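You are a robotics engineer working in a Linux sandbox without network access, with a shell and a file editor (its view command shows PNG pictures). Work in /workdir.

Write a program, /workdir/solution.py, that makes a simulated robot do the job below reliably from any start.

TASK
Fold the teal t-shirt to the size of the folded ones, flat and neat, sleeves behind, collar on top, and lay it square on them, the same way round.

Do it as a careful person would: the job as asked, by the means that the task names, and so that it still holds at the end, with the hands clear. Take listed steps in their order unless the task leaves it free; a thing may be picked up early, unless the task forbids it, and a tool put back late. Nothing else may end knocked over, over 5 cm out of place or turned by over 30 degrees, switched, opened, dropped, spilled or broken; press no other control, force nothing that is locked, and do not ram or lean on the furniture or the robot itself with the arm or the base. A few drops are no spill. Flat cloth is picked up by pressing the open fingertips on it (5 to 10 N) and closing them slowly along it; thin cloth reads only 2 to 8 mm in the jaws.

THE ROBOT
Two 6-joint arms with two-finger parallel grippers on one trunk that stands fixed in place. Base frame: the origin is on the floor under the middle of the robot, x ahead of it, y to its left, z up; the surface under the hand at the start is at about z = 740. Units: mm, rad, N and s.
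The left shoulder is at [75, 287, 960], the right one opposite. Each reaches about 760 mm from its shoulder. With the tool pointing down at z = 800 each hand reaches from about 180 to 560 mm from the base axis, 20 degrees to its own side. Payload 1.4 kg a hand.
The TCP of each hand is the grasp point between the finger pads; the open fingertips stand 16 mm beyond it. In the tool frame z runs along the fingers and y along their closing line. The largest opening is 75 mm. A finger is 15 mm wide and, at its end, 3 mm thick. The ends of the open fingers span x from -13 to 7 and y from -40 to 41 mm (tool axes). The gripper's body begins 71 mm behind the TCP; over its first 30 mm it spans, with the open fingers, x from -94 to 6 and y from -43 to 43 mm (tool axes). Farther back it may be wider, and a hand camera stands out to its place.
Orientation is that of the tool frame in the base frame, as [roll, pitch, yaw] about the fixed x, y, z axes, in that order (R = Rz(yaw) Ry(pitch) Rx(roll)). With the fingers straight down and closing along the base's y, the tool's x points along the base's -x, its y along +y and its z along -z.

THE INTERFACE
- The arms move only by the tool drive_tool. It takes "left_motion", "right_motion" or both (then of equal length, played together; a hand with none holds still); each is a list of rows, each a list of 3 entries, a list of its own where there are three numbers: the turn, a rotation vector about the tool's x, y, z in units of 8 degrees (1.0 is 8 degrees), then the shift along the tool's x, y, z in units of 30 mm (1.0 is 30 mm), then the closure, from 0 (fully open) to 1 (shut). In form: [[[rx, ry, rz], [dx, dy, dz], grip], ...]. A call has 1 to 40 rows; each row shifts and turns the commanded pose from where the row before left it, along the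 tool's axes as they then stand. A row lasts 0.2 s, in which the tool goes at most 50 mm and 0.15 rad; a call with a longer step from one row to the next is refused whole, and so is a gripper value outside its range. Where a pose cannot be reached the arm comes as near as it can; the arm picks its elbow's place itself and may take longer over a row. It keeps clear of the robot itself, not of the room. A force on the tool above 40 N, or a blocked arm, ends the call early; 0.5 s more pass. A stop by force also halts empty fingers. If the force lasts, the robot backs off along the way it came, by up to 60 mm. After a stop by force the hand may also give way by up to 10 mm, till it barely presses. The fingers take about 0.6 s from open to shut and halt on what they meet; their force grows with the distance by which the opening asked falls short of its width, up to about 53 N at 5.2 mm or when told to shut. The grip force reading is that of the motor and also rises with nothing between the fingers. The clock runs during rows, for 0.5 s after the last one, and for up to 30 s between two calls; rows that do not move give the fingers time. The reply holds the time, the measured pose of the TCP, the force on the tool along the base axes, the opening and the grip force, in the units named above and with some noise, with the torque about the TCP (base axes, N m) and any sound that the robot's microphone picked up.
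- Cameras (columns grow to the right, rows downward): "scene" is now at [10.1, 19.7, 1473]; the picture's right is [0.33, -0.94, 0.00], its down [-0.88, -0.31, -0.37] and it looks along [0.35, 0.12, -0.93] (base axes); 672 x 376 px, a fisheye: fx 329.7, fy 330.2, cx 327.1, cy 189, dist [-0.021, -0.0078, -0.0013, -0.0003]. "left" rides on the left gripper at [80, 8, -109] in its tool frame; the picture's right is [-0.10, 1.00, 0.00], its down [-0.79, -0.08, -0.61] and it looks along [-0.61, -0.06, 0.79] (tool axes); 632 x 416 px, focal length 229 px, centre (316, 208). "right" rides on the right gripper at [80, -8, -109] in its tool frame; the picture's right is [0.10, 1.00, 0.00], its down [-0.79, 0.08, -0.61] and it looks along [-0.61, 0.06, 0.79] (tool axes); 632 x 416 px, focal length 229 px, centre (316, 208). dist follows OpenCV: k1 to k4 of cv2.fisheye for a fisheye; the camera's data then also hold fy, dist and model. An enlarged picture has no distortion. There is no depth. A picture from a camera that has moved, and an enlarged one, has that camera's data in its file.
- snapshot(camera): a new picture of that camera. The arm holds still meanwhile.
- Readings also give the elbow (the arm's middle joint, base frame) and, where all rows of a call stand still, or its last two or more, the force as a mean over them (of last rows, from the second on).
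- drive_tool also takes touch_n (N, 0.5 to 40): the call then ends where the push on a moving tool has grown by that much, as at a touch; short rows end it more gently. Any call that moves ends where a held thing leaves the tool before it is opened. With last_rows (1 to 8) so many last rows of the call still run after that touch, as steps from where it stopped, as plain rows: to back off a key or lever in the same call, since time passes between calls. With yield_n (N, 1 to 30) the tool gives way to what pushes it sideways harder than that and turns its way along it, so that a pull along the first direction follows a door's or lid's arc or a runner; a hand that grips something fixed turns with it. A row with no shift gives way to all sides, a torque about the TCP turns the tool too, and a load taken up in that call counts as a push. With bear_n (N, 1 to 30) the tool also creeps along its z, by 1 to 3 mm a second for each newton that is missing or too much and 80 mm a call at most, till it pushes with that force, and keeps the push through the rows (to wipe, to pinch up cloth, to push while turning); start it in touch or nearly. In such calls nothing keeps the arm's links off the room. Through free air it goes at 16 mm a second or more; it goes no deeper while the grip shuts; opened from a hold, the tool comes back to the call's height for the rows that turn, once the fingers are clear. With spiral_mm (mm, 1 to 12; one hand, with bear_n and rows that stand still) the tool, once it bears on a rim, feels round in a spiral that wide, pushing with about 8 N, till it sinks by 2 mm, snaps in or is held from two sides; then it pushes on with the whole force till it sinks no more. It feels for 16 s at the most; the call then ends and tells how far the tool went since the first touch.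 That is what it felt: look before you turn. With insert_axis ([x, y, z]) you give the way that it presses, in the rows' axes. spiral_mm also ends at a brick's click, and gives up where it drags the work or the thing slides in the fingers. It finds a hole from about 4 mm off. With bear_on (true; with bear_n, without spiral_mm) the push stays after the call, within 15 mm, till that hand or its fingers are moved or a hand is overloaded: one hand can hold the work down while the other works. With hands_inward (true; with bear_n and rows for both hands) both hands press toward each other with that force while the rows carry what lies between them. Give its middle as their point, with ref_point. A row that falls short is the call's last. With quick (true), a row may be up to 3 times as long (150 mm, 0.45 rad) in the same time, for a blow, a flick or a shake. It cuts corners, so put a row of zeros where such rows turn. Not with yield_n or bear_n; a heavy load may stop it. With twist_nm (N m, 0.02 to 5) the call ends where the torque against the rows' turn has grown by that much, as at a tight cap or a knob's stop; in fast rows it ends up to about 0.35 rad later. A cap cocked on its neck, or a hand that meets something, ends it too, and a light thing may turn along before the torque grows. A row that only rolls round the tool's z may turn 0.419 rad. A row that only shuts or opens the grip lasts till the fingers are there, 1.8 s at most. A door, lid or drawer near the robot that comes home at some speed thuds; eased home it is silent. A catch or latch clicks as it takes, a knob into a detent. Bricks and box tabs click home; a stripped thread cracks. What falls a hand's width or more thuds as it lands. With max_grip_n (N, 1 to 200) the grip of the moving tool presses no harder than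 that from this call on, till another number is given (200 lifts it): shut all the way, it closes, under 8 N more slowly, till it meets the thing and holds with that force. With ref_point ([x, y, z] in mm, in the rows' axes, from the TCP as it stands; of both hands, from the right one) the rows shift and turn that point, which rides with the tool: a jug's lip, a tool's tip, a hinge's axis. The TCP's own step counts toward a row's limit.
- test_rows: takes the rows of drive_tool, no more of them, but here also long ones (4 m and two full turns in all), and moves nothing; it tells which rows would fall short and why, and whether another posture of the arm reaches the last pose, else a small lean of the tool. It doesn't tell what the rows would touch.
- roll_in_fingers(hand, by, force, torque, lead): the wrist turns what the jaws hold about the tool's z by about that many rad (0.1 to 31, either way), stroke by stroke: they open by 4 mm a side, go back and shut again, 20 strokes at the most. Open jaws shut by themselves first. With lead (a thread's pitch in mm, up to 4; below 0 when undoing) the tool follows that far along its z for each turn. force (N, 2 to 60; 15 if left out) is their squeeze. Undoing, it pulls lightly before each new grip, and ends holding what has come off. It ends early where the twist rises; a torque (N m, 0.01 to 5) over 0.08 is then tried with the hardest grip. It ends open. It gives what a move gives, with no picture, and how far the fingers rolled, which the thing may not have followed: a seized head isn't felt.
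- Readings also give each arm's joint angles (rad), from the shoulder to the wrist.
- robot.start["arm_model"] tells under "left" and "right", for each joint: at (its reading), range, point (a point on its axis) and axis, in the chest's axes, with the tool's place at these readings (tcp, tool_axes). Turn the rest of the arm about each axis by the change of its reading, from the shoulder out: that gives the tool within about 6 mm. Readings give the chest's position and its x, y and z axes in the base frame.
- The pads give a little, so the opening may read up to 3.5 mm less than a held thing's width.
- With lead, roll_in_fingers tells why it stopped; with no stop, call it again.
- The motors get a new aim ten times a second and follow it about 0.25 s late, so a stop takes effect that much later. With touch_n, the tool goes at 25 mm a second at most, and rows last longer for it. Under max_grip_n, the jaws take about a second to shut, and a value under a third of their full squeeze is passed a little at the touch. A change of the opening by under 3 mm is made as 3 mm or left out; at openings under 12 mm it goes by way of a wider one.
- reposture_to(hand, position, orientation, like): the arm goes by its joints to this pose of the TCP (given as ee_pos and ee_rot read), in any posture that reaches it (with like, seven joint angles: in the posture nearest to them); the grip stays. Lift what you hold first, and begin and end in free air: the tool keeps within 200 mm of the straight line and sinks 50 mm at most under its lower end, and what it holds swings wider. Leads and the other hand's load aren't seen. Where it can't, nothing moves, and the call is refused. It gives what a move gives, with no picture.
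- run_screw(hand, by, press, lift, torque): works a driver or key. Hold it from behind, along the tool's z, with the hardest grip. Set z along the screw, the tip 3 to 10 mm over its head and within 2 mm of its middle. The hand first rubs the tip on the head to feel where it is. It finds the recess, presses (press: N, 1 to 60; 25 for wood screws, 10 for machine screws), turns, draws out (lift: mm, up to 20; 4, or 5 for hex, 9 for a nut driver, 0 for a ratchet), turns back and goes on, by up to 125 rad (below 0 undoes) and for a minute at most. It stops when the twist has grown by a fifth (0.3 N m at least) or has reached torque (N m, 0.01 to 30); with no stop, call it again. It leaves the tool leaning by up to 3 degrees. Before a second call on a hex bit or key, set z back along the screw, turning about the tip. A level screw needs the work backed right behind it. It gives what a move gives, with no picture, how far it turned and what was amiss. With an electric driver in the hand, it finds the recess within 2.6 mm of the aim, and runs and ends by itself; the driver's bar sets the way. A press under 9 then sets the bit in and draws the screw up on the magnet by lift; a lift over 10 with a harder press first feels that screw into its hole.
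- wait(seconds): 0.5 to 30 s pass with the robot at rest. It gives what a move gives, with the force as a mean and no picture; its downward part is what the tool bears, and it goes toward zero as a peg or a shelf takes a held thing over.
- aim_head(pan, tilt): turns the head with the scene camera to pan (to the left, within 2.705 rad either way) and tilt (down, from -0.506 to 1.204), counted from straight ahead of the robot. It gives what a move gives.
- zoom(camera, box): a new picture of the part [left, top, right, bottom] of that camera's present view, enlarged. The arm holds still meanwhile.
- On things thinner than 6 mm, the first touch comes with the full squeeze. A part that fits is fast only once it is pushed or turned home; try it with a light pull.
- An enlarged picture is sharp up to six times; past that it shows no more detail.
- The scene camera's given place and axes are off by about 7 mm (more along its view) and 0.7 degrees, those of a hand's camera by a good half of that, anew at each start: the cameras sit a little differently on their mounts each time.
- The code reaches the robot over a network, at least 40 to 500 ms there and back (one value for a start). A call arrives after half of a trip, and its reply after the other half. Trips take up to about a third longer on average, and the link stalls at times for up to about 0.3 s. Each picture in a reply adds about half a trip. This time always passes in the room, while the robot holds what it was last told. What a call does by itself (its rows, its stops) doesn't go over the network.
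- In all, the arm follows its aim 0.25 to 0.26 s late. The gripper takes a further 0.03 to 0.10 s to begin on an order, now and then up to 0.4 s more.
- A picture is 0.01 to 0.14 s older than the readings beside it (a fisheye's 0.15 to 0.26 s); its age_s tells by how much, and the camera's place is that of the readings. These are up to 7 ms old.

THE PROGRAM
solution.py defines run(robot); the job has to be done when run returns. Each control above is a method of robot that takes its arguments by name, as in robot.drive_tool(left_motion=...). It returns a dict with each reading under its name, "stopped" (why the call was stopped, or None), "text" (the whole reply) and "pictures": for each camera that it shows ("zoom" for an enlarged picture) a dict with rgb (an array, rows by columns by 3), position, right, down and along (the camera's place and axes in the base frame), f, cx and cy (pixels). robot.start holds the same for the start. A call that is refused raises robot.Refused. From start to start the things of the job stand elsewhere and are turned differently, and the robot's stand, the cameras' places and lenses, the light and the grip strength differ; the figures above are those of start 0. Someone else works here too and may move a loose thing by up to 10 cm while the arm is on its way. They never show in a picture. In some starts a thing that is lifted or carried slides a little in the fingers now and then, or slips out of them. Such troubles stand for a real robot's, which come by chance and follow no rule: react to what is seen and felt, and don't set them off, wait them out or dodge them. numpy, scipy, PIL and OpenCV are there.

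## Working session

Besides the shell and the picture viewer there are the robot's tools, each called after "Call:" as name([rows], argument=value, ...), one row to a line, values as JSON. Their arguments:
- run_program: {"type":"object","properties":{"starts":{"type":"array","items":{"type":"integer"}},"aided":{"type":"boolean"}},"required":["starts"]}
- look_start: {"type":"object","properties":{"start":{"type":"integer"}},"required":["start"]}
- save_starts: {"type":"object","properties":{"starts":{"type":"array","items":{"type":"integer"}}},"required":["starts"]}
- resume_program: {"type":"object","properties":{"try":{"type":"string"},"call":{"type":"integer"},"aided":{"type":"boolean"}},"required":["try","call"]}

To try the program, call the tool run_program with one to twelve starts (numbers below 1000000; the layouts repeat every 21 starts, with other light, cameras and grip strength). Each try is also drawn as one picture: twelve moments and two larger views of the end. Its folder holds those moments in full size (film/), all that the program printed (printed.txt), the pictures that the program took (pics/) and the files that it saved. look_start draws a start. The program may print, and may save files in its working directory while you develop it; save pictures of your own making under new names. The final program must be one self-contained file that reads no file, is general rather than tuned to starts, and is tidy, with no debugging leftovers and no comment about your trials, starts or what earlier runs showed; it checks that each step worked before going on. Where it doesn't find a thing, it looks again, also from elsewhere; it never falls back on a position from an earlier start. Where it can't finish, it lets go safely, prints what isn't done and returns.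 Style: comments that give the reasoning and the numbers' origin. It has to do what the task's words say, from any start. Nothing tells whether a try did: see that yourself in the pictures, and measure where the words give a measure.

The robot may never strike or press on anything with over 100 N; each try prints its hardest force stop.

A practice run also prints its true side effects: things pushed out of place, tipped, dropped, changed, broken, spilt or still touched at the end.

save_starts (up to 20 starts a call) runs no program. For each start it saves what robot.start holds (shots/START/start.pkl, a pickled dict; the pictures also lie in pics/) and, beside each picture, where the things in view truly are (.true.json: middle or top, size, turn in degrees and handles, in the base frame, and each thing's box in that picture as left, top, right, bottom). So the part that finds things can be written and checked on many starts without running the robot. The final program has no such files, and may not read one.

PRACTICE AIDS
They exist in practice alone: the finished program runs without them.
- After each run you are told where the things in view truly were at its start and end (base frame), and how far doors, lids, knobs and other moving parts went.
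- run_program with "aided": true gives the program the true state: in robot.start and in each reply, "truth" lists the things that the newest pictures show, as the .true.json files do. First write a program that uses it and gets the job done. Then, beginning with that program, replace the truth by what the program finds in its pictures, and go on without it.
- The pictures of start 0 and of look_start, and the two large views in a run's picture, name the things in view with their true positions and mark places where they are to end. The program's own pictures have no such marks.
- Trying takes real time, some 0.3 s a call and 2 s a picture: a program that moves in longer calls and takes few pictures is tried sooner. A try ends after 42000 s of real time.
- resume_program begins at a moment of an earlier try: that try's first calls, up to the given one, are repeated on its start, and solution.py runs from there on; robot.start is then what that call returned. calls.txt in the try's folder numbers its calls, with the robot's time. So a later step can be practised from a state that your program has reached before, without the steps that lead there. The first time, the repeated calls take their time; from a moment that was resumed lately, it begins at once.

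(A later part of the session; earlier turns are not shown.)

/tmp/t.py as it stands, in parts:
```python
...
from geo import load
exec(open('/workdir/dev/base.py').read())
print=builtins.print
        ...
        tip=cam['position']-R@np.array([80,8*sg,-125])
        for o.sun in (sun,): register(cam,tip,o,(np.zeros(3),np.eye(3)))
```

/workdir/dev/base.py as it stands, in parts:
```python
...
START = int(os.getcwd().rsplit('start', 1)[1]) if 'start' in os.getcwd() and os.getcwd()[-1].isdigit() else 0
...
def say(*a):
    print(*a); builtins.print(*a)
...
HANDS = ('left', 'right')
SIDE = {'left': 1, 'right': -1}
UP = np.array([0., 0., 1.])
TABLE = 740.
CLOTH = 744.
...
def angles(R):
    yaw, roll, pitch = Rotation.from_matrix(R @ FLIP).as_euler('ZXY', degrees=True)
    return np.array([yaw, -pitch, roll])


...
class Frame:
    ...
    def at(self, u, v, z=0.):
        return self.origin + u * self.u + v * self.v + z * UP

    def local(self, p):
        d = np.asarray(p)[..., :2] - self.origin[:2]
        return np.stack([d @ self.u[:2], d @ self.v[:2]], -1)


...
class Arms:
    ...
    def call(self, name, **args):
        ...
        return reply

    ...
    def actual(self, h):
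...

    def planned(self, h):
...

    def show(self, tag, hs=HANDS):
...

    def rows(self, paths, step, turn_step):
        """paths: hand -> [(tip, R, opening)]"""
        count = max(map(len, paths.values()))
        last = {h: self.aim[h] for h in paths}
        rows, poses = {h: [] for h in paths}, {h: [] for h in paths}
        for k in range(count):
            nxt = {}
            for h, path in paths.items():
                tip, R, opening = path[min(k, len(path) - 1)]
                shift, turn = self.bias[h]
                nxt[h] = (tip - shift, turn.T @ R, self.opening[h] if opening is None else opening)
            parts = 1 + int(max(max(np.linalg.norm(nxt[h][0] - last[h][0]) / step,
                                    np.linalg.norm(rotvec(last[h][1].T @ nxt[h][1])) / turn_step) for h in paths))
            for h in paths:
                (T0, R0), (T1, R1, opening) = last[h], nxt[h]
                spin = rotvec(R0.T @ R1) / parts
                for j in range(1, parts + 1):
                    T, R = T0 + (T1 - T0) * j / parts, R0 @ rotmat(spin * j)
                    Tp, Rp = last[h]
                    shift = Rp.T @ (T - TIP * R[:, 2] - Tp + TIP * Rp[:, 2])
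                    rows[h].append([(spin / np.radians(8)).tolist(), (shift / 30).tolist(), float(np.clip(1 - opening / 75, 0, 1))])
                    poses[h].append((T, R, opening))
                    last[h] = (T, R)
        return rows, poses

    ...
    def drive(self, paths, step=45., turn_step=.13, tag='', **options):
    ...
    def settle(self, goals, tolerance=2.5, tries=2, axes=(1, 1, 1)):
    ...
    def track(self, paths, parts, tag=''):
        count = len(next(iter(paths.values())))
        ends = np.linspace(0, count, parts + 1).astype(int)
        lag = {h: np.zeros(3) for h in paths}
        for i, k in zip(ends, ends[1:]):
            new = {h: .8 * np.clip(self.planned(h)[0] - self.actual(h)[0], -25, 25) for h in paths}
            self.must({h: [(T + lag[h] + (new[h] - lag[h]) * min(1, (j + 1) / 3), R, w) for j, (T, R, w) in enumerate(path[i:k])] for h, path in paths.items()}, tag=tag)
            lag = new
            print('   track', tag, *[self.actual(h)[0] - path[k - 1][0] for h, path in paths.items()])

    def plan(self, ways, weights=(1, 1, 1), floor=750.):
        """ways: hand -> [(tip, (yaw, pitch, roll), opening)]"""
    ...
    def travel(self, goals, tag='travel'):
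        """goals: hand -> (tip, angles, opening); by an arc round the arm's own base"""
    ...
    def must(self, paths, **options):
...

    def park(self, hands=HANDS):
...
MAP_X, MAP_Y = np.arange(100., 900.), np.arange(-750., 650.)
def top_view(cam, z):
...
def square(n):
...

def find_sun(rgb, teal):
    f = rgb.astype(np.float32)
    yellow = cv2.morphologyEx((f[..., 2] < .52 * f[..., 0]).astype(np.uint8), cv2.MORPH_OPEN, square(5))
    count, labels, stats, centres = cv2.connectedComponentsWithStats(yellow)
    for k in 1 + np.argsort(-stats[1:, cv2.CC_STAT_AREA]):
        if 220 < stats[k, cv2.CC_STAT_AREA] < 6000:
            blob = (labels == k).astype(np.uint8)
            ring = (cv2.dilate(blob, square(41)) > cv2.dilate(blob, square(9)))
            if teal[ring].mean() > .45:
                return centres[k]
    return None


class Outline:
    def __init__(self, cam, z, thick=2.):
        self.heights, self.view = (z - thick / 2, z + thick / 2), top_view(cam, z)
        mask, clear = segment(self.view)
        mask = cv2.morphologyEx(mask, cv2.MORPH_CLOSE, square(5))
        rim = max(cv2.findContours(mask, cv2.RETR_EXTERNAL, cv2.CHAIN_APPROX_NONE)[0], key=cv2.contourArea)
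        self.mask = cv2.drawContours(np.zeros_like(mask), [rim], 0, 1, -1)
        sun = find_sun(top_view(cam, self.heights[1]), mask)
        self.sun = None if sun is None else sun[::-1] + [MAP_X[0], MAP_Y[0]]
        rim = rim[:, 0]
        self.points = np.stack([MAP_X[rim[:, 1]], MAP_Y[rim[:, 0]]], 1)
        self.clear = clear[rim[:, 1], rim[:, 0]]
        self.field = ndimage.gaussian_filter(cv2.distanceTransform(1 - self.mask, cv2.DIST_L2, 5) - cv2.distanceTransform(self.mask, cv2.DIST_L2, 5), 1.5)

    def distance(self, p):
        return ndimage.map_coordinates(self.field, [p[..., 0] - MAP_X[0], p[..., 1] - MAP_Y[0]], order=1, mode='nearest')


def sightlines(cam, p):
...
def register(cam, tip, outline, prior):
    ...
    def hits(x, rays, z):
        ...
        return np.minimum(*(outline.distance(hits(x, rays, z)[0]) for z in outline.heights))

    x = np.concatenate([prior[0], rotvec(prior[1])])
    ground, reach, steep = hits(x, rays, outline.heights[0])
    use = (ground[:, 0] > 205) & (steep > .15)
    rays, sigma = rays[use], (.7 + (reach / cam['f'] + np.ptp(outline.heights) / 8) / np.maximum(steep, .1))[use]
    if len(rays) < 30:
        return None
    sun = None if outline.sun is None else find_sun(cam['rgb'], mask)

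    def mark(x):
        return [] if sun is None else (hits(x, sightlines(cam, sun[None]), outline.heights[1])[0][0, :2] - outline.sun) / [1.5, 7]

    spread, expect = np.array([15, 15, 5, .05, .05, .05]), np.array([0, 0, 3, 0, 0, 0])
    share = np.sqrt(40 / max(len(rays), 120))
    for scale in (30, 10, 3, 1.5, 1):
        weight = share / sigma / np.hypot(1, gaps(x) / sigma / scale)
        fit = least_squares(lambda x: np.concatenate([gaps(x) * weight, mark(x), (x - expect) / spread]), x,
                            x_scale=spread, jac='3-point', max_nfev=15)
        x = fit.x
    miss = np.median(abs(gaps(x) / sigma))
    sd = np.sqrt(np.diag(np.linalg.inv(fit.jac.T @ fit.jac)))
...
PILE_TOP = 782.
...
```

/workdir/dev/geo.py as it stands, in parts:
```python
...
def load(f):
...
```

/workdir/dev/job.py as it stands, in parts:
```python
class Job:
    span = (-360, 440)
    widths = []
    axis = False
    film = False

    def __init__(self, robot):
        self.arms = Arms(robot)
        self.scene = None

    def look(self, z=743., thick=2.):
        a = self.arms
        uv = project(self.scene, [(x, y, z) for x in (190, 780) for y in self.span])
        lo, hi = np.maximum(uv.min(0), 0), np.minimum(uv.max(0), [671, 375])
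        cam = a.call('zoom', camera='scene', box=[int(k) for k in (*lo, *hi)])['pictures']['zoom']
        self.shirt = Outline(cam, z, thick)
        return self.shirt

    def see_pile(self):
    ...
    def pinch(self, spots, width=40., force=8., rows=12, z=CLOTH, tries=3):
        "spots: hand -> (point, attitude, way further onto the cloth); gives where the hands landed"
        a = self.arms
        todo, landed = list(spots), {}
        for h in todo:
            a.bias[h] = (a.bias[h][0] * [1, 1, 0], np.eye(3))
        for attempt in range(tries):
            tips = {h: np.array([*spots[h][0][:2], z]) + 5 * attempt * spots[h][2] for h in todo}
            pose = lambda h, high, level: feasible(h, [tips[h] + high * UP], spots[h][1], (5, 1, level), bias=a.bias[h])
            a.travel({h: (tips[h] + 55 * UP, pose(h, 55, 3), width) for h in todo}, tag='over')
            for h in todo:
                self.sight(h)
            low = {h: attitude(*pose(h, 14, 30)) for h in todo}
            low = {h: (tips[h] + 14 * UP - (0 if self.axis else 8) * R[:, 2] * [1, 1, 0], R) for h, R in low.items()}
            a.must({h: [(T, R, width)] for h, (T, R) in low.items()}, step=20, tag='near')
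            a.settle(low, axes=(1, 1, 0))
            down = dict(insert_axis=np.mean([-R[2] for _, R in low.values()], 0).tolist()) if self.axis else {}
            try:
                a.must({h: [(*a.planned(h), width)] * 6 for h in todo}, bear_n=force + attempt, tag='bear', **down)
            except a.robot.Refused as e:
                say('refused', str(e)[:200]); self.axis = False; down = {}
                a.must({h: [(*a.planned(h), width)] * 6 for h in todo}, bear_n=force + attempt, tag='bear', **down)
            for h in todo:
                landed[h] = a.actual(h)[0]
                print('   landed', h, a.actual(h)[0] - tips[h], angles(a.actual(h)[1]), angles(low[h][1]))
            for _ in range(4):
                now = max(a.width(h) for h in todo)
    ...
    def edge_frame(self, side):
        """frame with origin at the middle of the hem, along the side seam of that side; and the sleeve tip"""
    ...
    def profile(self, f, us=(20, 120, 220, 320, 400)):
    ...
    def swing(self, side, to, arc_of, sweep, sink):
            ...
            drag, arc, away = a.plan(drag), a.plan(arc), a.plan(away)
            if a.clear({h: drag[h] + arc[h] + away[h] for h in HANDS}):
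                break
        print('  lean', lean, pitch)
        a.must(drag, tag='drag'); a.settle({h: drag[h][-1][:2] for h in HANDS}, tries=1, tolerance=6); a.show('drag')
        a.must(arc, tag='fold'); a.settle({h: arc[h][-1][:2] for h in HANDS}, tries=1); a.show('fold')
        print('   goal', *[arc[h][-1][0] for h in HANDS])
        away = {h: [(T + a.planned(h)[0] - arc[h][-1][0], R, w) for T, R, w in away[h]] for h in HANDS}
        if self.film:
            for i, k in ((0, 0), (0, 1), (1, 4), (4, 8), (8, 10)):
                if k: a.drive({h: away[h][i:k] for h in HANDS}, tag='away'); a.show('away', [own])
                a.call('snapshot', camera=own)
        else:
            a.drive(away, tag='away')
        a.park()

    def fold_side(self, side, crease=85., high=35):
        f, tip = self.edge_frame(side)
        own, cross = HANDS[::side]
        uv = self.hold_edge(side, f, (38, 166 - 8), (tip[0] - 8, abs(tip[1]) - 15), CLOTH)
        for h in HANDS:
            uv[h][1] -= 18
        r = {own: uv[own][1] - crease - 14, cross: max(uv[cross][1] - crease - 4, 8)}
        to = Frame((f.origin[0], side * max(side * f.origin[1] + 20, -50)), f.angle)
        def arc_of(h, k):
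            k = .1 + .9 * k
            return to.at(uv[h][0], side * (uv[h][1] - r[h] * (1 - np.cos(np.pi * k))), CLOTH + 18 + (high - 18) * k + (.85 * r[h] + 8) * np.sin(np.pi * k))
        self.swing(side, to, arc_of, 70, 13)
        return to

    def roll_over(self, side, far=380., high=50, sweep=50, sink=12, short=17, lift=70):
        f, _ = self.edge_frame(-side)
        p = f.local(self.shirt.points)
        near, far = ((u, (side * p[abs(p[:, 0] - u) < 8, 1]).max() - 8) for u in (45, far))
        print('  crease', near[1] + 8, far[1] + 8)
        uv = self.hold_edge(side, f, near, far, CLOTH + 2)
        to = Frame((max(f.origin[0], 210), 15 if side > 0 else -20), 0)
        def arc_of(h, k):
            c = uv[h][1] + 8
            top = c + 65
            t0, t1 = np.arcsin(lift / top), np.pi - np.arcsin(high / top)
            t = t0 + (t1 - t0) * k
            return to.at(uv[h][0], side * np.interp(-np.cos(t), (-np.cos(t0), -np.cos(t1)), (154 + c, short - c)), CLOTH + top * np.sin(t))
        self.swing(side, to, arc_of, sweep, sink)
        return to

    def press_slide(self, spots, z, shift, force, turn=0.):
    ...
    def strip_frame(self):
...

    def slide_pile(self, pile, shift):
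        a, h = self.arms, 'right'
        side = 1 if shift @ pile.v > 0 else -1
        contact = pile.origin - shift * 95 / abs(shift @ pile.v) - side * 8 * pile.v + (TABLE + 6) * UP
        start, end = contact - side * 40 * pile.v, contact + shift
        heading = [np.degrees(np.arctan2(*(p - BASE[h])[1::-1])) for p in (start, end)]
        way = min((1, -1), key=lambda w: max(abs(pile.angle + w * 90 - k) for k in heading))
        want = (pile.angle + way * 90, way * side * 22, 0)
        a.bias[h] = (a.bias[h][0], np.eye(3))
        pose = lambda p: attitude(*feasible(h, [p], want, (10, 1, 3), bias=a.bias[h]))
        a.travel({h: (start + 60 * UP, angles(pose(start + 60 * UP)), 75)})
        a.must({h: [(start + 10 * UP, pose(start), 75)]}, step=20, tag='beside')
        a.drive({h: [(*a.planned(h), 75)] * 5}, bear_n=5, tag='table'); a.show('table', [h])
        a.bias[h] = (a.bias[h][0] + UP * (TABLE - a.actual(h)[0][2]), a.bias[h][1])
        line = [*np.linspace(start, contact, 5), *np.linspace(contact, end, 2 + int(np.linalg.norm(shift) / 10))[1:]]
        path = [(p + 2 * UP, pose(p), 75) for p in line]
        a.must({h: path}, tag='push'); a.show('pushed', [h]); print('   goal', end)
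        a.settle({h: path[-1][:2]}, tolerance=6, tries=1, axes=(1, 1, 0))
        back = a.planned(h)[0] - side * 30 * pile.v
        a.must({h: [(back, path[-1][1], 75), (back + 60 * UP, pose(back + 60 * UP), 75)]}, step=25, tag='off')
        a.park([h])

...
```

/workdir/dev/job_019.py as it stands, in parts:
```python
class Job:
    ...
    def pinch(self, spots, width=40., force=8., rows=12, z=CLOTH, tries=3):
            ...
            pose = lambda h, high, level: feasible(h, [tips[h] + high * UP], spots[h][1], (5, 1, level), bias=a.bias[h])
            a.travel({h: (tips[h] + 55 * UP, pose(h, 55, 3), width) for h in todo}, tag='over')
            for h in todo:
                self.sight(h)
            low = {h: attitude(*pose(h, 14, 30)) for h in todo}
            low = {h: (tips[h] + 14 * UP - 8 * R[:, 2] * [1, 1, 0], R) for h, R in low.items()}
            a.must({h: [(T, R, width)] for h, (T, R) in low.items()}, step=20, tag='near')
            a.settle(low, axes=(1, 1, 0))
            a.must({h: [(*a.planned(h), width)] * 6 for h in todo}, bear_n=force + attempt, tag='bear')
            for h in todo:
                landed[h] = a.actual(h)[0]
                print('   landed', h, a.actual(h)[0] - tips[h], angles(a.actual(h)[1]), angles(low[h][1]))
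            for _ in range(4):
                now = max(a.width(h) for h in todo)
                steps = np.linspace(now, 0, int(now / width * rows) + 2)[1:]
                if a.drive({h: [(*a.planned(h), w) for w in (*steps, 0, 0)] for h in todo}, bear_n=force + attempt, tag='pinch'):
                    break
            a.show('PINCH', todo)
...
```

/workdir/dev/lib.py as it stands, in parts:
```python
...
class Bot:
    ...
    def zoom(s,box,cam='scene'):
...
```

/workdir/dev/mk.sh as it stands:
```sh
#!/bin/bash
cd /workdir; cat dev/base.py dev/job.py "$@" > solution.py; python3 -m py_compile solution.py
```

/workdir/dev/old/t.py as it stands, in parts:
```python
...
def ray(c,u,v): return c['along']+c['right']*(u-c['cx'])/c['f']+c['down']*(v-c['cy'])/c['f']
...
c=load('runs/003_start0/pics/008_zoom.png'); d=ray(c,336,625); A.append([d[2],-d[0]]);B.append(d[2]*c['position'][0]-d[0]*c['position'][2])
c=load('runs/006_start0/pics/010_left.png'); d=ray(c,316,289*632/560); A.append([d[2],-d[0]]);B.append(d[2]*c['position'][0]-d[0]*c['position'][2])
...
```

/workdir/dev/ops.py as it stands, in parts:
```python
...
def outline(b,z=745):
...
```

```bash
cd /workdir && python3 - <<'E'
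s=open('dev/base.py').read()
i=s.index('def find_sun'); k=s.index('class Outline')
s=s[:i]+'''def yellow_spots(rgb):
    yellow = cv2.morphologyEx((rgb[..., 2] < .52 * rgb[..., 0]).astype(np.uint8), cv2.MORPH_OPEN, square(5))
    _, _, stats, centres = cv2.connectedComponentsWithStats(yellow)
    area = stats[:, cv2.CC_STAT_AREA]
    return np.array([centres[k] for k in np.argsort(-area) if 220 < area[k] < 6000]).reshape(-1, 2)


'''+s[k:]
s=s.replace("""        sun = find_sun(top_view(cam, self.heights[1]), mask)
        self.sun = None if sun is None else sun[::-1] + [MAP_X[0], MAP_Y[0]]
""","")
s=s.replace("""    def distance(self, p):""","""        spots = yellow_spots(top_view(cam, self.heights[1]))[:, ::-1] + [MAP_X[0], MAP_Y[0]]
        self.sun = spots[self.distance(spots) < -40][:1]

    def distance(self, p):""").replace("1.5)\n\n        spots","1.5)\n        spots")
i=s.index("    sun = None if outline.sun"); k=s.index("    spread, expect =")
s=s[:i]+'''    spots = sightlines(cam, yellow_spots(cam['rgb']))
    sun = [ray for ray in spots for p in outline.sun if np.linalg.norm(hits(x, ray[None], outline.heights[1])[0][0, :2] - p) < 60][:1]

    def mark(x):
        return ((hits(x, np.array(sun), outline.heights[1])[0][:, :2] - outline.sun) / [1.5, 7]).ravel() if sun else []

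'''+s[k:]
s=s.replace("""        lag = {h: np.zeros(3) for h in paths}
""","""        lag = None
""").replace("""for h in paths}
            self.must({h: [(T + lag[h]""","""for h in paths}
            lag = lag or new
            self.must({h: [(T + lag[h]""")
open('dev/base.py','w').write(s)

s=open('dev/job.py').read()
s=s.replace("""    span = (-360, 440)
""","""    span = (-360, 440); depth = (190, 780)
""").replace("for x in (190, 780) for y","for x in self.depth for y")
# drop insert_axis
i=s.index("            down = dict(insert_axis"); k=s.index("            for h in todo:\n                landed[h]")
s=s[:i]+"            a.must({h: [(*a.planned(h), width)] * 6 for h in todo}, bear_n=force + attempt, tag='bear')\n"+s[k:]
s=s.replace(", **down)",")").replace("(0 if self.axis else 8)","8").replace("    axis = False\n    film = False\n","")
i=s.index("        if self.film:"); k=s.index("        a.park()\n\n    def fold_side")
s=s[:i]+"""        for i, k in ((0, 1), (1, 8), (8, 10)):
            a.drive({h: away[h][i:k] for h in HANDS}, tag='away')
"""+s[k:]
s=s.replace("crease=85.","crease=81.").replace("short=17","short=25")
i=s.index("    def slide_pile")
s=s[:i]+'''    def draw_near(self):
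        f, _ = self.edge_frame(1)
        y = int(f.origin[1] - MAP_Y[0]); hem = int(self.shirt.points[:, 0].min() - MAP_X[0])
        line = np.median(self.shirt.view[:hem - 8, y - 150:y + 150].astype(float), axis=1)
        other = np.flatnonzero(abs(line / line[-1] - 1).max(1) > .15)
        edge = MAP_X[other[-1]]
        pull = min(MAP_X[hem] - edge - 4, f.origin[0] - 200)
        print('  table edge', edge, 'pull', round(pull))
        if pull > 25 and f.origin[0] > 235:
            self.press_slide({h: (f.at(35, SIDE[h] * 95), 0) for h in HANDS}, CLOTH, np.array([-pull, 0, 0]), 7)
            self.look()

    def fetch_pile(self, goal):
        for _ in range(4):
            pile = self.see_pile()
            shift, turn = goal.origin - pile.origin, goal.angle - pile.angle
            far = np.linalg.norm(shift)
            if far < 22 and abs(turn) < 7:
                return
            print('  shift', shift, round(turn))
            if far < 4 * abs(turn):
                shift, turn = shift + [70, -30, 0], turn / 2
            self.press_slide({'right': (pile.origin + [max(0, 300 - pile.origin[0]), 0, 0], pile.angle)}, PILE_TOP, shift * (1 + 10 / np.linalg.norm(shift)), 9, turn * 1.15)
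        self.see_pile()

    def see_packet(self):
        x, y, _ = self.pile.origin
        self.span, self.depth = (y - 190, y + 190), (x - 190, x + 190)
        self.look(795)
        uv = self.pile.local(self.shirt.points)
        sides = lambda lo, hi: np.array([k(uv[(lo < uv[:, 0]) & (uv[:, 0] < hi), 1]) for k in (np.min, np.max)])
        m = dict(top=uv[:, 0].max(), bottom=uv[abs(uv[:, 1]) < 40, 0].min(), far=sides(35, 95), mid=sides(-35, 35), near=sides(-85, -45), sun=self.pile.local(self.shirt.sun))
        print('  packet', *[f'{k} {np.round(v)}' for k, v in m.items()])
        return m

    def lay(self, top_len=238., inset=22., over=12., spread=4., width=50., tilt=35., end_u=-88., end_z=24., lean=22., hang=45., last=27., again=1):
        a, pile = self.arms, self.pile
        f, length, wide = self.strip_frame()
        waist = length - top_len
        p = f.local(self.shirt.points); row = p[abs(p[:, 0] - waist) < 8, 1]
        edge = {'left': row.max(), 'right': row.min()}
        print('  strip', f.origin, round(f.angle, 1), self.profile(f), 'sun', f.local(self.shirt.sun))
        landed = self.pinch({h: (f.at(waist, edge[h] - SIDE[h] * inset), (f.angle - SIDE[h] * 90, lean, 0), -SIDE[h] * f.v) for h in HANDS}, z=CLOTH + 3, width=width, rows=14)
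        p0 = {h: a.planned(h)[0] for h in HANDS}; half = np.linalg.norm(p0['left'] - p0['right']) / 2
        apart = np.linalg.norm(landed['left'] - landed['right']) / 2 + spread
        mid = (p0['left'] + p0['right']) / 2
        offset = f.local((landed['left'] + landed['right']) / 2)[1] - (edge['left'] + edge['right']) / 2
        def paths(steps):
            return a.plan({h: [(Frame(c, angle).at(0, SIDE[h] * gap, c[2]), (angle - SIDE[h] * 90, lean, SIDE[h] * tilt), 0) for c, angle, gap, lean, tilt in steps] for h in HANDS}, weights=(1, 1, .1))
        top = PILE_TOP + top_len - width / 2 + 15
        far, near = pile.at(114 + over, offset, top), pile.at(end_u, offset, PILE_TOP + end_z)
        up = [(mid + UP * (top - mid[2]) * t, f.angle, np.interp(t, (0, .3), (half, apart)), np.interp(t, (0, .5), (lean, hang)), tilt * t) for t in np.linspace(0, 1, 18)[1:]]
        a.track(paths(up), 1, 'up')
        above, angle = up[-1][:2]
        for attempt in range(3):
            n = 2 + int(np.linalg.norm(far - above) / 14)
            a.track(paths([(above + (far - above) * t, angle + (pile.angle - angle) * t, apart, hang, tilt) for t in np.linspace(0, 1, n + 1)[1:]]), 1 + (n > 8), 'carry'); a.show('far')
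            low = far - 20 * UP
            down = paths([(low + (near - low) * [t + .25 * t * (1 - t), t + .25 * t * (1 - t), t - .25 * t * (1 - t)], pile.angle, apart, np.interp(t, (.45, 1), (hang, last)), tilt) for t in np.linspace(0, 1, 22)])
            a.track(down, 2, 'down'); a.settle({h: down[h][-1][:2] for h in HANDS}, tries=1, tolerance=5); a.show('laid')
            m = self.see_packet()
            e_far, e_near = np.array([m['top'] - 122, m['far'].mean()]), np.array([0, m['near'].mean()])
            if attempt == 2 or attempt >= again and max(abs(e_far).max(), abs(e_near).max()) < 9:
                break
            above, angle = far, pile.angle
            a.track({h: down[h][::-1] + [(down[h][0][0] + 20 * UP, *down[h][0][1:])] for h in HANDS}, 2, 'back')
            far, near = far - pile.at(*e_far) + pile.origin, near - pile.at(*e_near) + pile.origin
        a.drive({h: [(*a.planned(h), w) for w in (10, 20, 28)] for h in HANDS}, tag='open')
        away = {}
        for h in HANDS:
            tip, R = a.planned(h)
            away[h] = [(tip + t * (SIDE[h] * 35 * pile.v + 30 * UP), angles(R), 28) for t in (.25, .5, .75, 1)]
            away[h].append((away[h][-1][0] + 40 * UP, angles(R), 28))
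        a.drive(a.plan(away, weights=(1, 1, .1)), tag='off')
        a.park()

    def push(self, way, distance, turn):
        """way: direction in the pile's axes"""
        a, h, pile = self.arms, 'right', self.pile
        yaw, pitch, roll, opening, lead = {(0, -1): (90, -24, 0, 75, 95 + 14), (0, 1): (90, 24, 0, 75, 95 + 8), (-1, 0): (0, -10, 0, 40, 114 + 16), (1, 0): (90, 0, -18, 0, 114)}[way]
        def pose(s):
            f = Frame(pile.origin, pile.angle + turn * np.clip(s / distance, 0, 1))
            half = Frame(pile.origin, (pile.angle + f.angle) / 2)
            tip = half.at(*np.multiply(way, s), TABLE + 11) - lead * (f.at(*way) - f.origin)
            return tip, (f.angle + yaw, pitch, roll), opening
        a.bias[h] = (a.bias[h][0], np.eye(3))
        start, want, _ = pose(-35)
        a.travel({h: (start + 70 * UP, want, opening)})
        a.must(a.plan({h: [(start + 8 * UP, want, opening)]}, (10, 1, 3)), step=20, tag='beside')
        a.drive({h: [(*a.planned(h), opening)] * 5}, bear_n=5, tag='table'); a.show('table', [h])
        a.bias[h] = (a.bias[h][0] + UP * (TABLE - a.actual(h)[0][2]), a.bias[h][1])
        path = a.plan({h: [pose(s) for s in np.linspace(-35, distance, 2 + int(distance / 9))]}, (10, 1, 3))
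        a.must(path, tag='push'); a.show('pushed', [h]); print('   goal', path[h][-1][0])
        a.settle({h: path[h][-1][:2]}, tolerance=6, tries=1, axes=(1, 1, 0))
        back = a.planned(h)[0] - 30 * (pile.at(*way) - pile.origin)
        a.must(a.plan({h: [(back + z * UP, pose(distance)[1], opening) for z in (5, 70)]}), step=25, tag='off')
        a.park([h])
        return pose(distance)

    def return_pile(self, home):
        shape = self.pile.local(self.shirt.points[::8])
        for _ in range(4):
            u, v = self.pile.local(home.origin)
            print('  return', round(u), round(v), round(home.angle - self.pile.angle))
            if np.hypot(u, v) < 24:
                return True
            way, distance = ((0, int(np.sign(v))), abs(v)) if abs(v) > 20 or abs(v) > abs(u) else ((int(np.sign(u)), 0), abs(u))
            turn = np.clip(home.angle - self.pile.angle, -distance / 14, distance / 14) * (way[1] != 0)
            self.push(way, distance, turn)
            guess = self.pile = Frame(self.pile.at(*np.multiply(way, distance)), self.pile.angle + turn)
            self.see_packet()
            def gaps(x):
                f = Frame(x, x[2])
                p = f.origin[:2] + shape @ [f.u[:2], f.v[:2]]
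                return self.shirt.distance(p) * (p[:, 0] > 215)
            x = least_squares(gaps, [*guess.origin[:2], guess.angle], loss='soft_l1', diff_step=1e-3).x
            self.pile = Frame(x, x[2]); print('  pile now', x, 'miss', x - [*guess.origin[:2], guess.angle], 'fit', np.mean(abs(gaps(x))).round(1))
        return False
'''
open('dev/job.py','w').write(s)
E
cat > dev/x6.py <<'E'


def run(robot):
    t0 = time.time(); j = Job(robot); a = j.arms
    k, layout = divmod(START, 21)
    try:
        a.call('aim_head', pan=0., tilt=1.1); a.park(); j.see_pile(); j.look()
        j.draw_near()
        p = j.shirt.points; near = p[p[:, 0] < p[:, 0].min() + 120]
        side = -1 if near[:, 1].min() + near[:, 1].max() > 26 else 1
        to = j.fold_side(side); j.look(745, 6); print(j.profile(to)); j.span = (-330, 330)
        to = j.roll_over(side); j.look(747, 10); print('roll', side, j.profile(to))
        home = j.see_pile()
        j.fetch_pile(Frame((np.clip(home.origin[0], 375, 405), j.shirt.points[:, 1].min() - 120), -2))
        j.lay(**[dict(), dict(inset=28, lean=26, hang=50, last=30)][k % 2]); j.see_packet()
        j.return_pile(home)
    except Trouble as e:
        say('TROUBLE', e)
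    say('real', round(time.time() - t0), j.widths)
E
sh dev/mk.sh dev/x6.py; sed -i 's/for o.sun in (sun,)/for _ in (sun,)/' /tmp/t.py; python3 /tmp/t.py | cut -c1-120 | grep -A2 -E 'start(73|84)'; cat > /tmp/t3.py <<'E'
import os,sys,glob,re,json; sys.path.insert(0,'/workdir/dev'); os.chdir('/tmp')
from geo import load
exec(open('/workdir/solution.py').read())
print=builtins.print
for d in sorted(glob.glob('/workdir/runs/020*')):
    j=Job.__new__(Job); j.shirt=Outline(load(sorted(glob.glob(d+'/pics/*zoom.png'))[0]),743); j.press_slide=lambda *a:0; j.look=lambda:0
    print(d[-8:]); j.draw_near()
E
python3 /tmp/t3.py | tr '\n' ' ' | sed 's/tip[^t]*top [0-9.]*//g; s/  */ /g'; python3 -c "
print([l+21*k for l,k in [(0,6),(8,1),(13,6),(3,2),(5,1),(14,2),(7,3),(15,2),(1,3),(6,2),(10,5),(18,1)]])"
```

```text
_start73 [[541.7 -35.6]]
   reg d[-7.   3.9  7. ] r[-0.3 -2.3  0.1] miss 0.46 n357 sd[3.5 1.9 2.2][0.8 0.6 0.8] sun[ 0.4 -1.7]
   reg d[-20.7  -3.6   6.4] r[-1.2 -2.1 -0.7] miss 0.35 n238 sd[3.2 1.4 1.5][0.6 0.5 0.8] sun[0.2 1.3]
--
_start84 [[510.5  23.6]]
   reg d[-8.9  3.3 14.5] r[ 0.4 -3.   0.3] miss 0.56 n152 sd[3.8 2.8 2.8][0.8 0.5 1.2] sun[ 0.7 -1.2]
   reg d[ 3.4  2.9 16.4] r[-2.2 -5.  -1.8] miss 0.48 n162 sd[3.3 3.6 2.5][0.7 0.5 1.4] sun[0.7 1. ]
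start116 frame [239.6 50.5 0. ] -0.5 table edge 206.0 pull 25 _start24 frame [223.5 -12.9 0. ] 3.3 table edge 193.0 pull 16 _start35 frame [202.7 43.6 0. ] 0.6 [126, 29, 139, 45, 26, 56, 70, 57, 64, 48, 115, 39]Traceback (most recent call last):
  File "/tmp/t3.py", line 7, in <module>
    print(d[-8:]); j.draw_near()
                   ~~~~~~~~~~~^^
  File "<string>", line 581, in draw_near
IndexError: index -1 is out of bounds for axis 0 with size 0
```

```bash
cd /workdir && python3 - <<'E'
s=open('dev/job.py').read()
s=s.replace("""        f, _ = self.edge_frame(1)
        y = int(""","""        f, _ = self.edge_frame(1)
        if f.origin[0] < 235:
            return
        y = int(""").replace("edge = MAP_X[other[-1]]","edge = MAP_X[other.max(initial=0)]").replace("if pull > 25 and f.origin[0] > 235:","if pull > 22:")
open('dev/job.py','w').write(s)
E
sh dev/mk.sh dev/x6.py; python3 /tmp/t3.py | tr '\n' ' ' | sed 's/tip[^t]*top [0-9.]*//g; s/  */ /g'
```

```text
start116 frame [239.6 50.5 0. ] -0.5 table edge 206.0 pull 25 _start24 frame [223.5 -12.9 0. ] 3.3 _start35 frame [202.7 43.6 0. ] 0.6 _start43 frame [203.2 39.6 0. ] 2.8 _start49 frame [299. 128.7 0. ] 3.1 table edge 240.0 pull 45 _start61 frame [215. -57.1 0. ] 4.8 _start65 frame [198.3 -13.4 0. ] 2.9 _start73 frame [277.8 87.8 0. ] 7.9 table edge 239.0 pull 12 _start75 frame [206.6 41.4 0. ] 2.6 0_start8 frame [300.3 38. 0. ] 3.2 table edge 246.0 pull 39 _start84 frame [206. -16.4 0. ] 3.5 _start97 frame [213.5 89.3 0. ] 3.6 
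```

Call:
run_program(starts=[126,29,139,45,26,56,70,57,64,48,115,39])

```text
start 126: the program ran to its end; ended at 257 s after 115 calls; force stops 0; side effects: none; picture: runs/022_start126/film.png
truly, at the start (base frame, mm): teal t-shirt middle [421.0, 0.0, 742.0], its own corners (two of the hem, then the upper outer ends) [[199.0, -178.0, 742.0], [181.0, 155.0, 742.0], [523.0, 259.0, 743.0], [549.0, -246.0, 743.0]], the middle of its top edge [624.0, 11.0, 742.0], 100% lying open; folded white t-shirt middle [337.0, -409.0, 771.0], turned -73.0 degrees; folded yellow t-shirt middle [346.0, -398.0, 750.0], turned -75.0 degrees
truly, at the end (base frame, mm): teal t-shirt middle [330.0, -412.0, 794.0], its own corners (two of the hem, then the upper outer ends) [[408.0, -317.0, 789.0], [412.0, -437.0, 786.0], [368.0, -376.0, 796.0], [390.0, -398.0, 788.0]], the middle of its top edge [452.0, -399.0, 783.0], 31% lying open; folded white t-shirt middle [347.0, -415.0, 771.0], turned -75.0 degrees; folded yellow t-shirt middle [373.0, -394.0, 750.0], turned -75.0 degrees
real 1916 [3.2, 2.9, 3.4, 3.0, 6.4, 6.2]

start 29: the program ran to its end; ended at 264 s after 118 calls; force stops 0; side effects: guest pile was pushed out of place; picture: runs/022_start29/film.png
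truly, at the start (base frame, mm): teal t-shirt middle [521.0, 51.0, 742.0], its own corners (two of the hem, then the upper outer ends) [[299.0, -128.0, 742.0], [281.0, 205.0, 742.0], [623.0, 309.0, 743.0], [649.0, -195.0, 743.0]], the middle of its top edge [724.0, 61.0, 742.0], 100% lying open; folded white t-shirt middle [478.0, -333.0, 771.0], turned -72.0 degrees; folded yellow t-shirt middle [487.0, -322.0, 750.0], turned -75.0 degrees
truly, at the end (base frame, mm): teal t-shirt middle [424.0, -317.0, 795.0], its own corners (two of the hem, then the upper outer ends) [[518.0, -243.0, 782.0], [485.0, -388.0, 783.0], [513.0, -341.0, 786.0], [477.0, -328.0, 795.0]], the middle of its top edge [525.0, -306.0, 779.0], 28% lying open
TROUBLE a move was cut short travel
real 2088 [4.0, 1.9, 3.7, 3.1, 4.3, 3.4]

start 139: the program ran to its end; ended at 186 s after 93 calls; force stops 0; side effects: guest pile was pushed out of place; guest tee is still touched; picture: runs/022_start139/film.png
truly, at the start (base frame, mm): teal t-shirt middle [421.0, 100.0, 742.0], its own corners (two of the hem, then the upper outer ends) [[199.0, -78.0, 742.0], [181.0, 255.0, 742.0], [523.0, 359.0, 743.0], [549.0, -146.0, 743.0]], the middle of its top edge [624.0, 111.0, 742.0], 100% lying open; folded white t-shirt middle [276.0, -231.0, 771.0], turned -88.0 degrees; folded yellow t-shirt middle [286.0, -227.0, 750.0], turned -91.0 degrees
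truly, at the end (base frame, mm): teal t-shirt middle [442.0, -33.0, 748.0], its own corners (two of the hem, then the upper outer ends) [[230.0, -12.0, 742.0], [231.0, -43.0, 742.0], [566.0, 43.0, 741.0], [538.0, -79.0, 745.0]], the middle of its top edge [623.0, -50.0, 742.0], 46% lying open; folded yellow t-shirt middle [401.0, -221.0, 750.0], turned -92.0 degrees; folded white t-shirt middle [392.0, -224.0, 771.0], turned -89.0 degrees
TROUBLE no hold
real 1697 [2.3, 3.6, 3.3, 3.6, 0.0, 5.0, 0.0, 0.0]

start 45: the program crashed; ended at 260 s after 111 calls; force stops 0; side effects: none; picture: runs/022_start45/film.png
truly, at the start (base frame, mm): teal t-shirt middle [448.0, -11.0, 742.0], its own corners (two of the hem, then the upper outer ends) [[225.0, -189.0, 742.0], [208.0, 144.0, 742.0], [550.0, 247.0, 743.0], [576.0, -257.0, 743.0]], the middle of its top edge [651.0, 0.0, 742.0], 100% lying open; folded white t-shirt middle [410.0, -454.0, 771.0], turned -76.0 degrees; folded yellow t-shirt middle [420.0, -441.0, 750.0], turned -79.0 degrees
truly, at the end (base frame, mm): teal t-shirt middle [471.0, -422.0, 799.0], its own corners (two of the hem, then the upper outer ends) [[511.0, -391.0, 783.0], [431.0, -334.0, 783.0], [566.0, -389.0, 742.0], [521.0, -419.0, 783.0]], the middle of its top edge [561.0, -374.0, 786.0], 23% lying open; folded white t-shirt middle [439.0, -418.0, 771.0], turned -77.0 degrees; folded yellow t-shirt middle [447.0, -401.0, 750.0], turned -79.0 degrees
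Traceback (most recent call last):
  File "solution.py", line 711, in run
    j.return_pile(home)
    ~~~~~~~~~~~~~^^^^^^
  File "solution.py", line 688, in return_pile
    self.see_packet()
    ~~~~~~~~~~~~~~~^^
  File "solution.py", line 609, in see_packet
    m = dict(top=uv[:, 0].max(), bottom=uv[abs(uv[:, 1]) < 40, 0].min(), far=sides(35, 95), mid=sides(-35, 35), near=sides(-85, -45), sun=self.pile.local(self.shirt.sun))
                                                                                                                     ~~~~~^^^^^^^^^^
  File "solution.py", line 608, in <lambda>
    sides = lambda lo, hi: np.array([k(uv[(lo < uv[:, 0]) & (uv[:, 0] < hi), 1]) for k in (np.min, np.max)])
                                     ~^^^^^^^^^^^^^^^^^^^^^^^^^^^^^^^^^^^^^^^^^^
ValueError: zero-size array to reduction operation minimum which has no identity

start 26: the program ran to its end; ended at 241 s after 104 calls; force stops 0; side effects: guest pile was pushed out of place; picture: runs/022_start26/film.png
truly, at the start (base frame, mm): teal t-shirt middle [421.0, -50.0, 742.0], its own corners (two of the hem, then the upper outer ends) [[199.0, -228.0, 742.0], [181.0, 104.0, 742.0], [523.0, 208.0, 743.0], [549.0, -296.0, 743.0]], the middle of its top edge [624.0, -39.0, 742.0], 100% lying open; folded white t-shirt middle [306.0, -453.0, 771.0], turned -75.0 degrees; folded yellow t-shirt middle [316.0, -441.0, 750.0], turned -78.0 degrees
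truly, at the end (base frame, mm): teal t-shirt middle [333.0, -472.0, 787.0], its own corners (two of the hem, then the upper outer ends) [[413.0, -429.0, 792.0], [428.0, -479.0, 786.0], [391.0, -439.0, 805.0], [404.0, -485.0, 791.0]], the middle of its top edge [446.0, -480.0, 770.0], 28% lying open; folded white t-shirt middle [328.0, -456.0, 765.0], turned -87.0 degrees; folded yellow t-shirt middle [389.0, -343.0, 750.0], turned -99.0 degrees
real 2103 [3.1, 2.5, 4.5, 4.2, 4.8, 5.3]

start 56: the program ran to its end; ended at 292 s after 129 calls; force stops 0; side effects: none; picture: runs/022_start56/film.png
truly, at the start (base frame, mm): teal t-shirt middle [412.0, 53.0, 742.0], its own corners (two of the hem, then the upper outer ends) [[183.0, -117.0, 742.0], [178.0, 216.0, 742.0], [523.0, 307.0, 743.0], [531.0, -197.0, 743.0]], the middle of its top edge [615.0, 56.0, 742.0], 100% lying open; folded white t-shirt middle [304.0, -371.0, 771.0], turned -102.0 degrees; folded yellow t-shirt middle [314.0, -372.0, 750.0], turned -105.0 degrees
truly, at the end (base frame, mm): teal t-shirt middle [338.0, -367.0, 798.0], its own corners (two of the hem, then the upper outer ends) [[456.0, -323.0, 790.0], [405.0, -405.0, 784.0], [363.0, -376.0, 786.0], [394.0, -411.0, 814.0]], the middle of its top edge [440.0, -414.0, 790.0], 28% lying open; folded white t-shirt middle [340.0, -362.0, 771.0], turned -106.0 degrees; folded yellow t-shirt middle [351.0, -353.0, 750.0], turned -109.0 degrees
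real 2121 [4.5, 2.3, 3.4, 4.2, 4.9, 6.4]

start 70: the program ran to its end; ended at 273 s after 108 calls; force stops 0; side effects: none; picture: runs/022_start70/film.png
truly, at the start (base frame, mm): teal t-shirt middle [527.0, 132.0, 742.0], its own corners (two of the hem, then the upper outer ends) [[305.0, -46.0, 742.0], [287.0, 286.0, 742.0], [629.0, 390.0, 743.0], [655.0, -114.0, 743.0]], the middle of its top edge [730.0, 143.0, 742.0], 100% lying open; folded white t-shirt middle [458.0, -290.0, 771.0], turned -103.0 degrees; folded yellow t-shirt middle [468.0, -291.0, 750.0], turned -105.0 degrees
truly, at the end (base frame, mm): teal t-shirt middle [434.0, -288.0, 798.0], its own corners (two of the hem, then the upper outer ends) [[530.0, -241.0, 790.0], [496.0, -360.0, 785.0], [510.0, -255.0, 786.0], [482.0, -323.0, 800.0]], the middle of its top edge [564.0, -296.0, 781.0], 31% lying open; folded white t-shirt middle [446.0, -285.0, 771.0], turned -101.0 degrees; folded yellow t-shirt middle [444.0, -285.0, 750.0], turned -102.0 degrees
real 2040 [3.4, 2.3, 1.9, 4.2, 3.4, 6.5]

start 57: the program ran to its end; ended at 272 s after 117 calls; force stops 0; side effects: none; picture: runs/022_start57/film.png
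truly, at the start (base frame, mm): teal t-shirt middle [465.0, -51.0, 742.0], its own corners (two of the hem, then the upper outer ends) [[241.0, -227.0, 742.0], [227.0, 105.0, 742.0], [568.0, 206.0, 743.0], [591.0, -298.0, 743.0]], the middle of its top edge [668.0, -42.0, 742.0], 100% lying open; folded white t-shirt middle [362.0, -482.0, 771.0], turned -77.0 degrees; folded yellow t-shirt middle [373.0, -470.0, 750.0], turned -80.0 degrees
truly, at the end (base frame, mm): teal t-shirt middle [381.0, -501.0, 794.0], its own corners (two of the hem, then the upper outer ends) [[457.0, -377.0, 797.0], [450.0, -534.0, 787.0], [450.0, -463.0, 791.0], [426.0, -507.0, 786.0]], the middle of its top edge [498.0, -492.0, 768.0], 30% lying open; folded white t-shirt middle [377.0, -490.0, 771.0], turned -80.0 degrees; folded yellow t-shirt middle [403.0, -468.0, 750.0], turned -78.0 degrees
real 1997 [2.9, 3.5, 2.9, 1.7, 6.4, 4.8]

start 64: the program crashed; ended at 258 s after 124 calls; force stops 0; side effects: guest pile was pushed out of place; picture: runs/022_start64/film.png
truly, at the start (base frame, mm): teal t-shirt middle [421.0, 50.0, 742.0], its own corners (two of the hem, then the upper outer ends) [[199.0, -128.0, 742.0], [181.0, 204.0, 742.0], [523.0, 308.0, 743.0], [549.0, -196.0, 743.0]], the middle of its top edge [624.0, 61.0, 742.0], 100% lying open; folded white t-shirt middle [288.0, -291.0, 771.0], turned -93.0 degrees; folded yellow t-shirt middle [298.0, -290.0, 750.0], turned -95.0 degrees
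truly, at the end (base frame, mm): teal t-shirt middle [365.0, -281.0, 794.0], its own corners (two of the hem, then the upper outer ends) [[462.0, -215.0, 770.0], [430.0, -329.0, 783.0], [412.0, -277.0, 808.0], [476.0, -221.0, 767.0]], the middle of its top edge [454.0, -338.0, 783.0], 30% lying open; folded white t-shirt middle [351.0, -282.0, 771.0], turned -95.0 degrees; folded yellow t-shirt middle [361.0, -283.0, 750.0], turned -97.0 degrees
Traceback (most recent call last):
  File "solution.py", line 711, in run
    j.return_pile(home)
    ~~~~~~~~~~~~~^^^^^^
  File "solution.py", line 688, in return_pile
    self.see_packet()
    ~~~~~~~~~~~~~~~^^
  File "solution.py", line 609, in see_packet
    m = dict(top=uv[:, 0].max(), bottom=uv[abs(uv[:, 1]) < 40, 0].min(), far=sides(35, 95), mid=sides(-35, 35), near=sides(-85, -45), sun=self.pile.local(self.shirt.sun))
                                                                                                                     ~~~~~^^^^^^^^^^
  File "solution.py", line 608, in <lambda>
    sides = lambda lo, hi: np.array([k(uv[(lo < uv[:, 0]) & (uv[:, 0] < hi), 1]) for k in (np.min, np.max)])
                                     ~^^^^^^^^^^^^^^^^^^^^^^^^^^^^^^^^^^^^^^^^^^
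ValueError: zero-size array to reduction operation minimum which has no identity

start 48: the program ran to its end; ended at 209 s after 95 calls; force stops 0; side effects: none; picture: runs/022_start48/film.png
truly, at the start (base frame, mm): teal t-shirt middle [421.0, 0.0, 742.0], its own corners (two of the hem, then the upper outer ends) [[199.0, -178.0, 742.0], [181.0, 154.0, 742.0], [523.0, 258.0, 743.0], [549.0, -246.0, 743.0]], the middle of its top edge [624.0, 11.0, 742.0], 100% lying open; folded white t-shirt middle [353.0, -408.0, 771.0], turned -105.0 degrees; folded yellow t-shirt middle [362.0, -408.0, 750.0], turned -107.0 degrees
truly, at the end (base frame, mm): teal t-shirt middle [336.0, -385.0, 795.0], its own corners (two of the hem, then the upper outer ends) [[432.0, -343.0, 792.0], [424.0, -467.0, 786.0], [387.0, -356.0, 793.0], [382.0, -402.0, 796.0]], the middle of its top edge [440.0, -445.0, 784.0], 30% lying open
TROUBLE a move was cut short travel
real 1750 [3.5, 2.2, 3.5, 4.1, 4.3, 6.5]

start 115: the program ran to its end; ended at 86 s after 35 calls; force stops 1, the hardest at 40 N; side effects: guest tee is still touched; picture: runs/022_start115/film.png
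truly, at the start (base frame, mm): teal t-shirt middle [506.0, 126.0, 742.0], its own corners (two of the hem, then the upper outer ends) [[300.0, -72.0, 742.0], [253.0, 258.0, 742.0], [584.0, 392.0, 743.0], [655.0, -108.0, 743.0]], the middle of its top edge [707.0, 154.0, 742.0], 100% lying open; folded white t-shirt middle [467.0, -352.0, 771.0], turned -88.0 degrees; folded yellow t-shirt middle [477.0, -348.0, 750.0], turned -91.0 degrees
truly, at the end (base frame, mm): teal t-shirt middle [498.0, 147.0, 745.0], its own corners (two of the hem, then the upper outer ends) [[310.0, 19.0, 753.0], [240.0, 184.0, 745.0], [536.0, 383.0, 742.0], [601.0, 182.0, 767.0]], the middle of its top edge [702.0, 174.0, 742.0], 73% lying open; folded yellow t-shirt middle [477.0, -348.0, 750.0], turned -91.0 degrees; folded white t-shirt middle [467.0, -352.0, 771.0], turned -88.0 degrees
TROUBLE a move was cut short near
real 880 [2.6, 2.2, 3.0]

start 39: the program ran to its end; ended at 257 s after 112 calls; force stops 0; side effects: none; picture: runs/022_start39/film.png
truly, at the start (base frame, mm): teal t-shirt middle [421.0, 0.0, 742.0], its own corners (two of the hem, then the upper outer ends) [[199.0, -178.0, 742.0], [181.0, 154.0, 742.0], [523.0, 258.0, 743.0], [549.0, -246.0, 743.0]], the middle of its top edge [624.0, 11.0, 742.0], 100% lying open; folded white t-shirt middle [287.0, -370.0, 771.0], turned -94.0 degrees; folded yellow t-shirt middle [297.0, -371.0, 750.0], turned -97.0 degrees
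truly, at the end (base frame, mm): teal t-shirt middle [301.0, -361.0, 794.0], its own corners (two of the hem, then the upper outer ends) [[395.0, -327.0, 788.0], [395.0, -422.0, 789.0], [363.0, -376.0, 797.0], [355.0, -391.0, 787.0]], the middle of its top edge [408.0, -402.0, 785.0], 30% lying open; folded white t-shirt middle [305.0, -357.0, 771.0], turned -99.0 degrees; folded yellow t-shirt middle [321.0, -361.0, 750.0], turned -101.0 degrees
real 1969 [3.1, 3.6, 4.0, 3.1, 5.0, 5.5]
```

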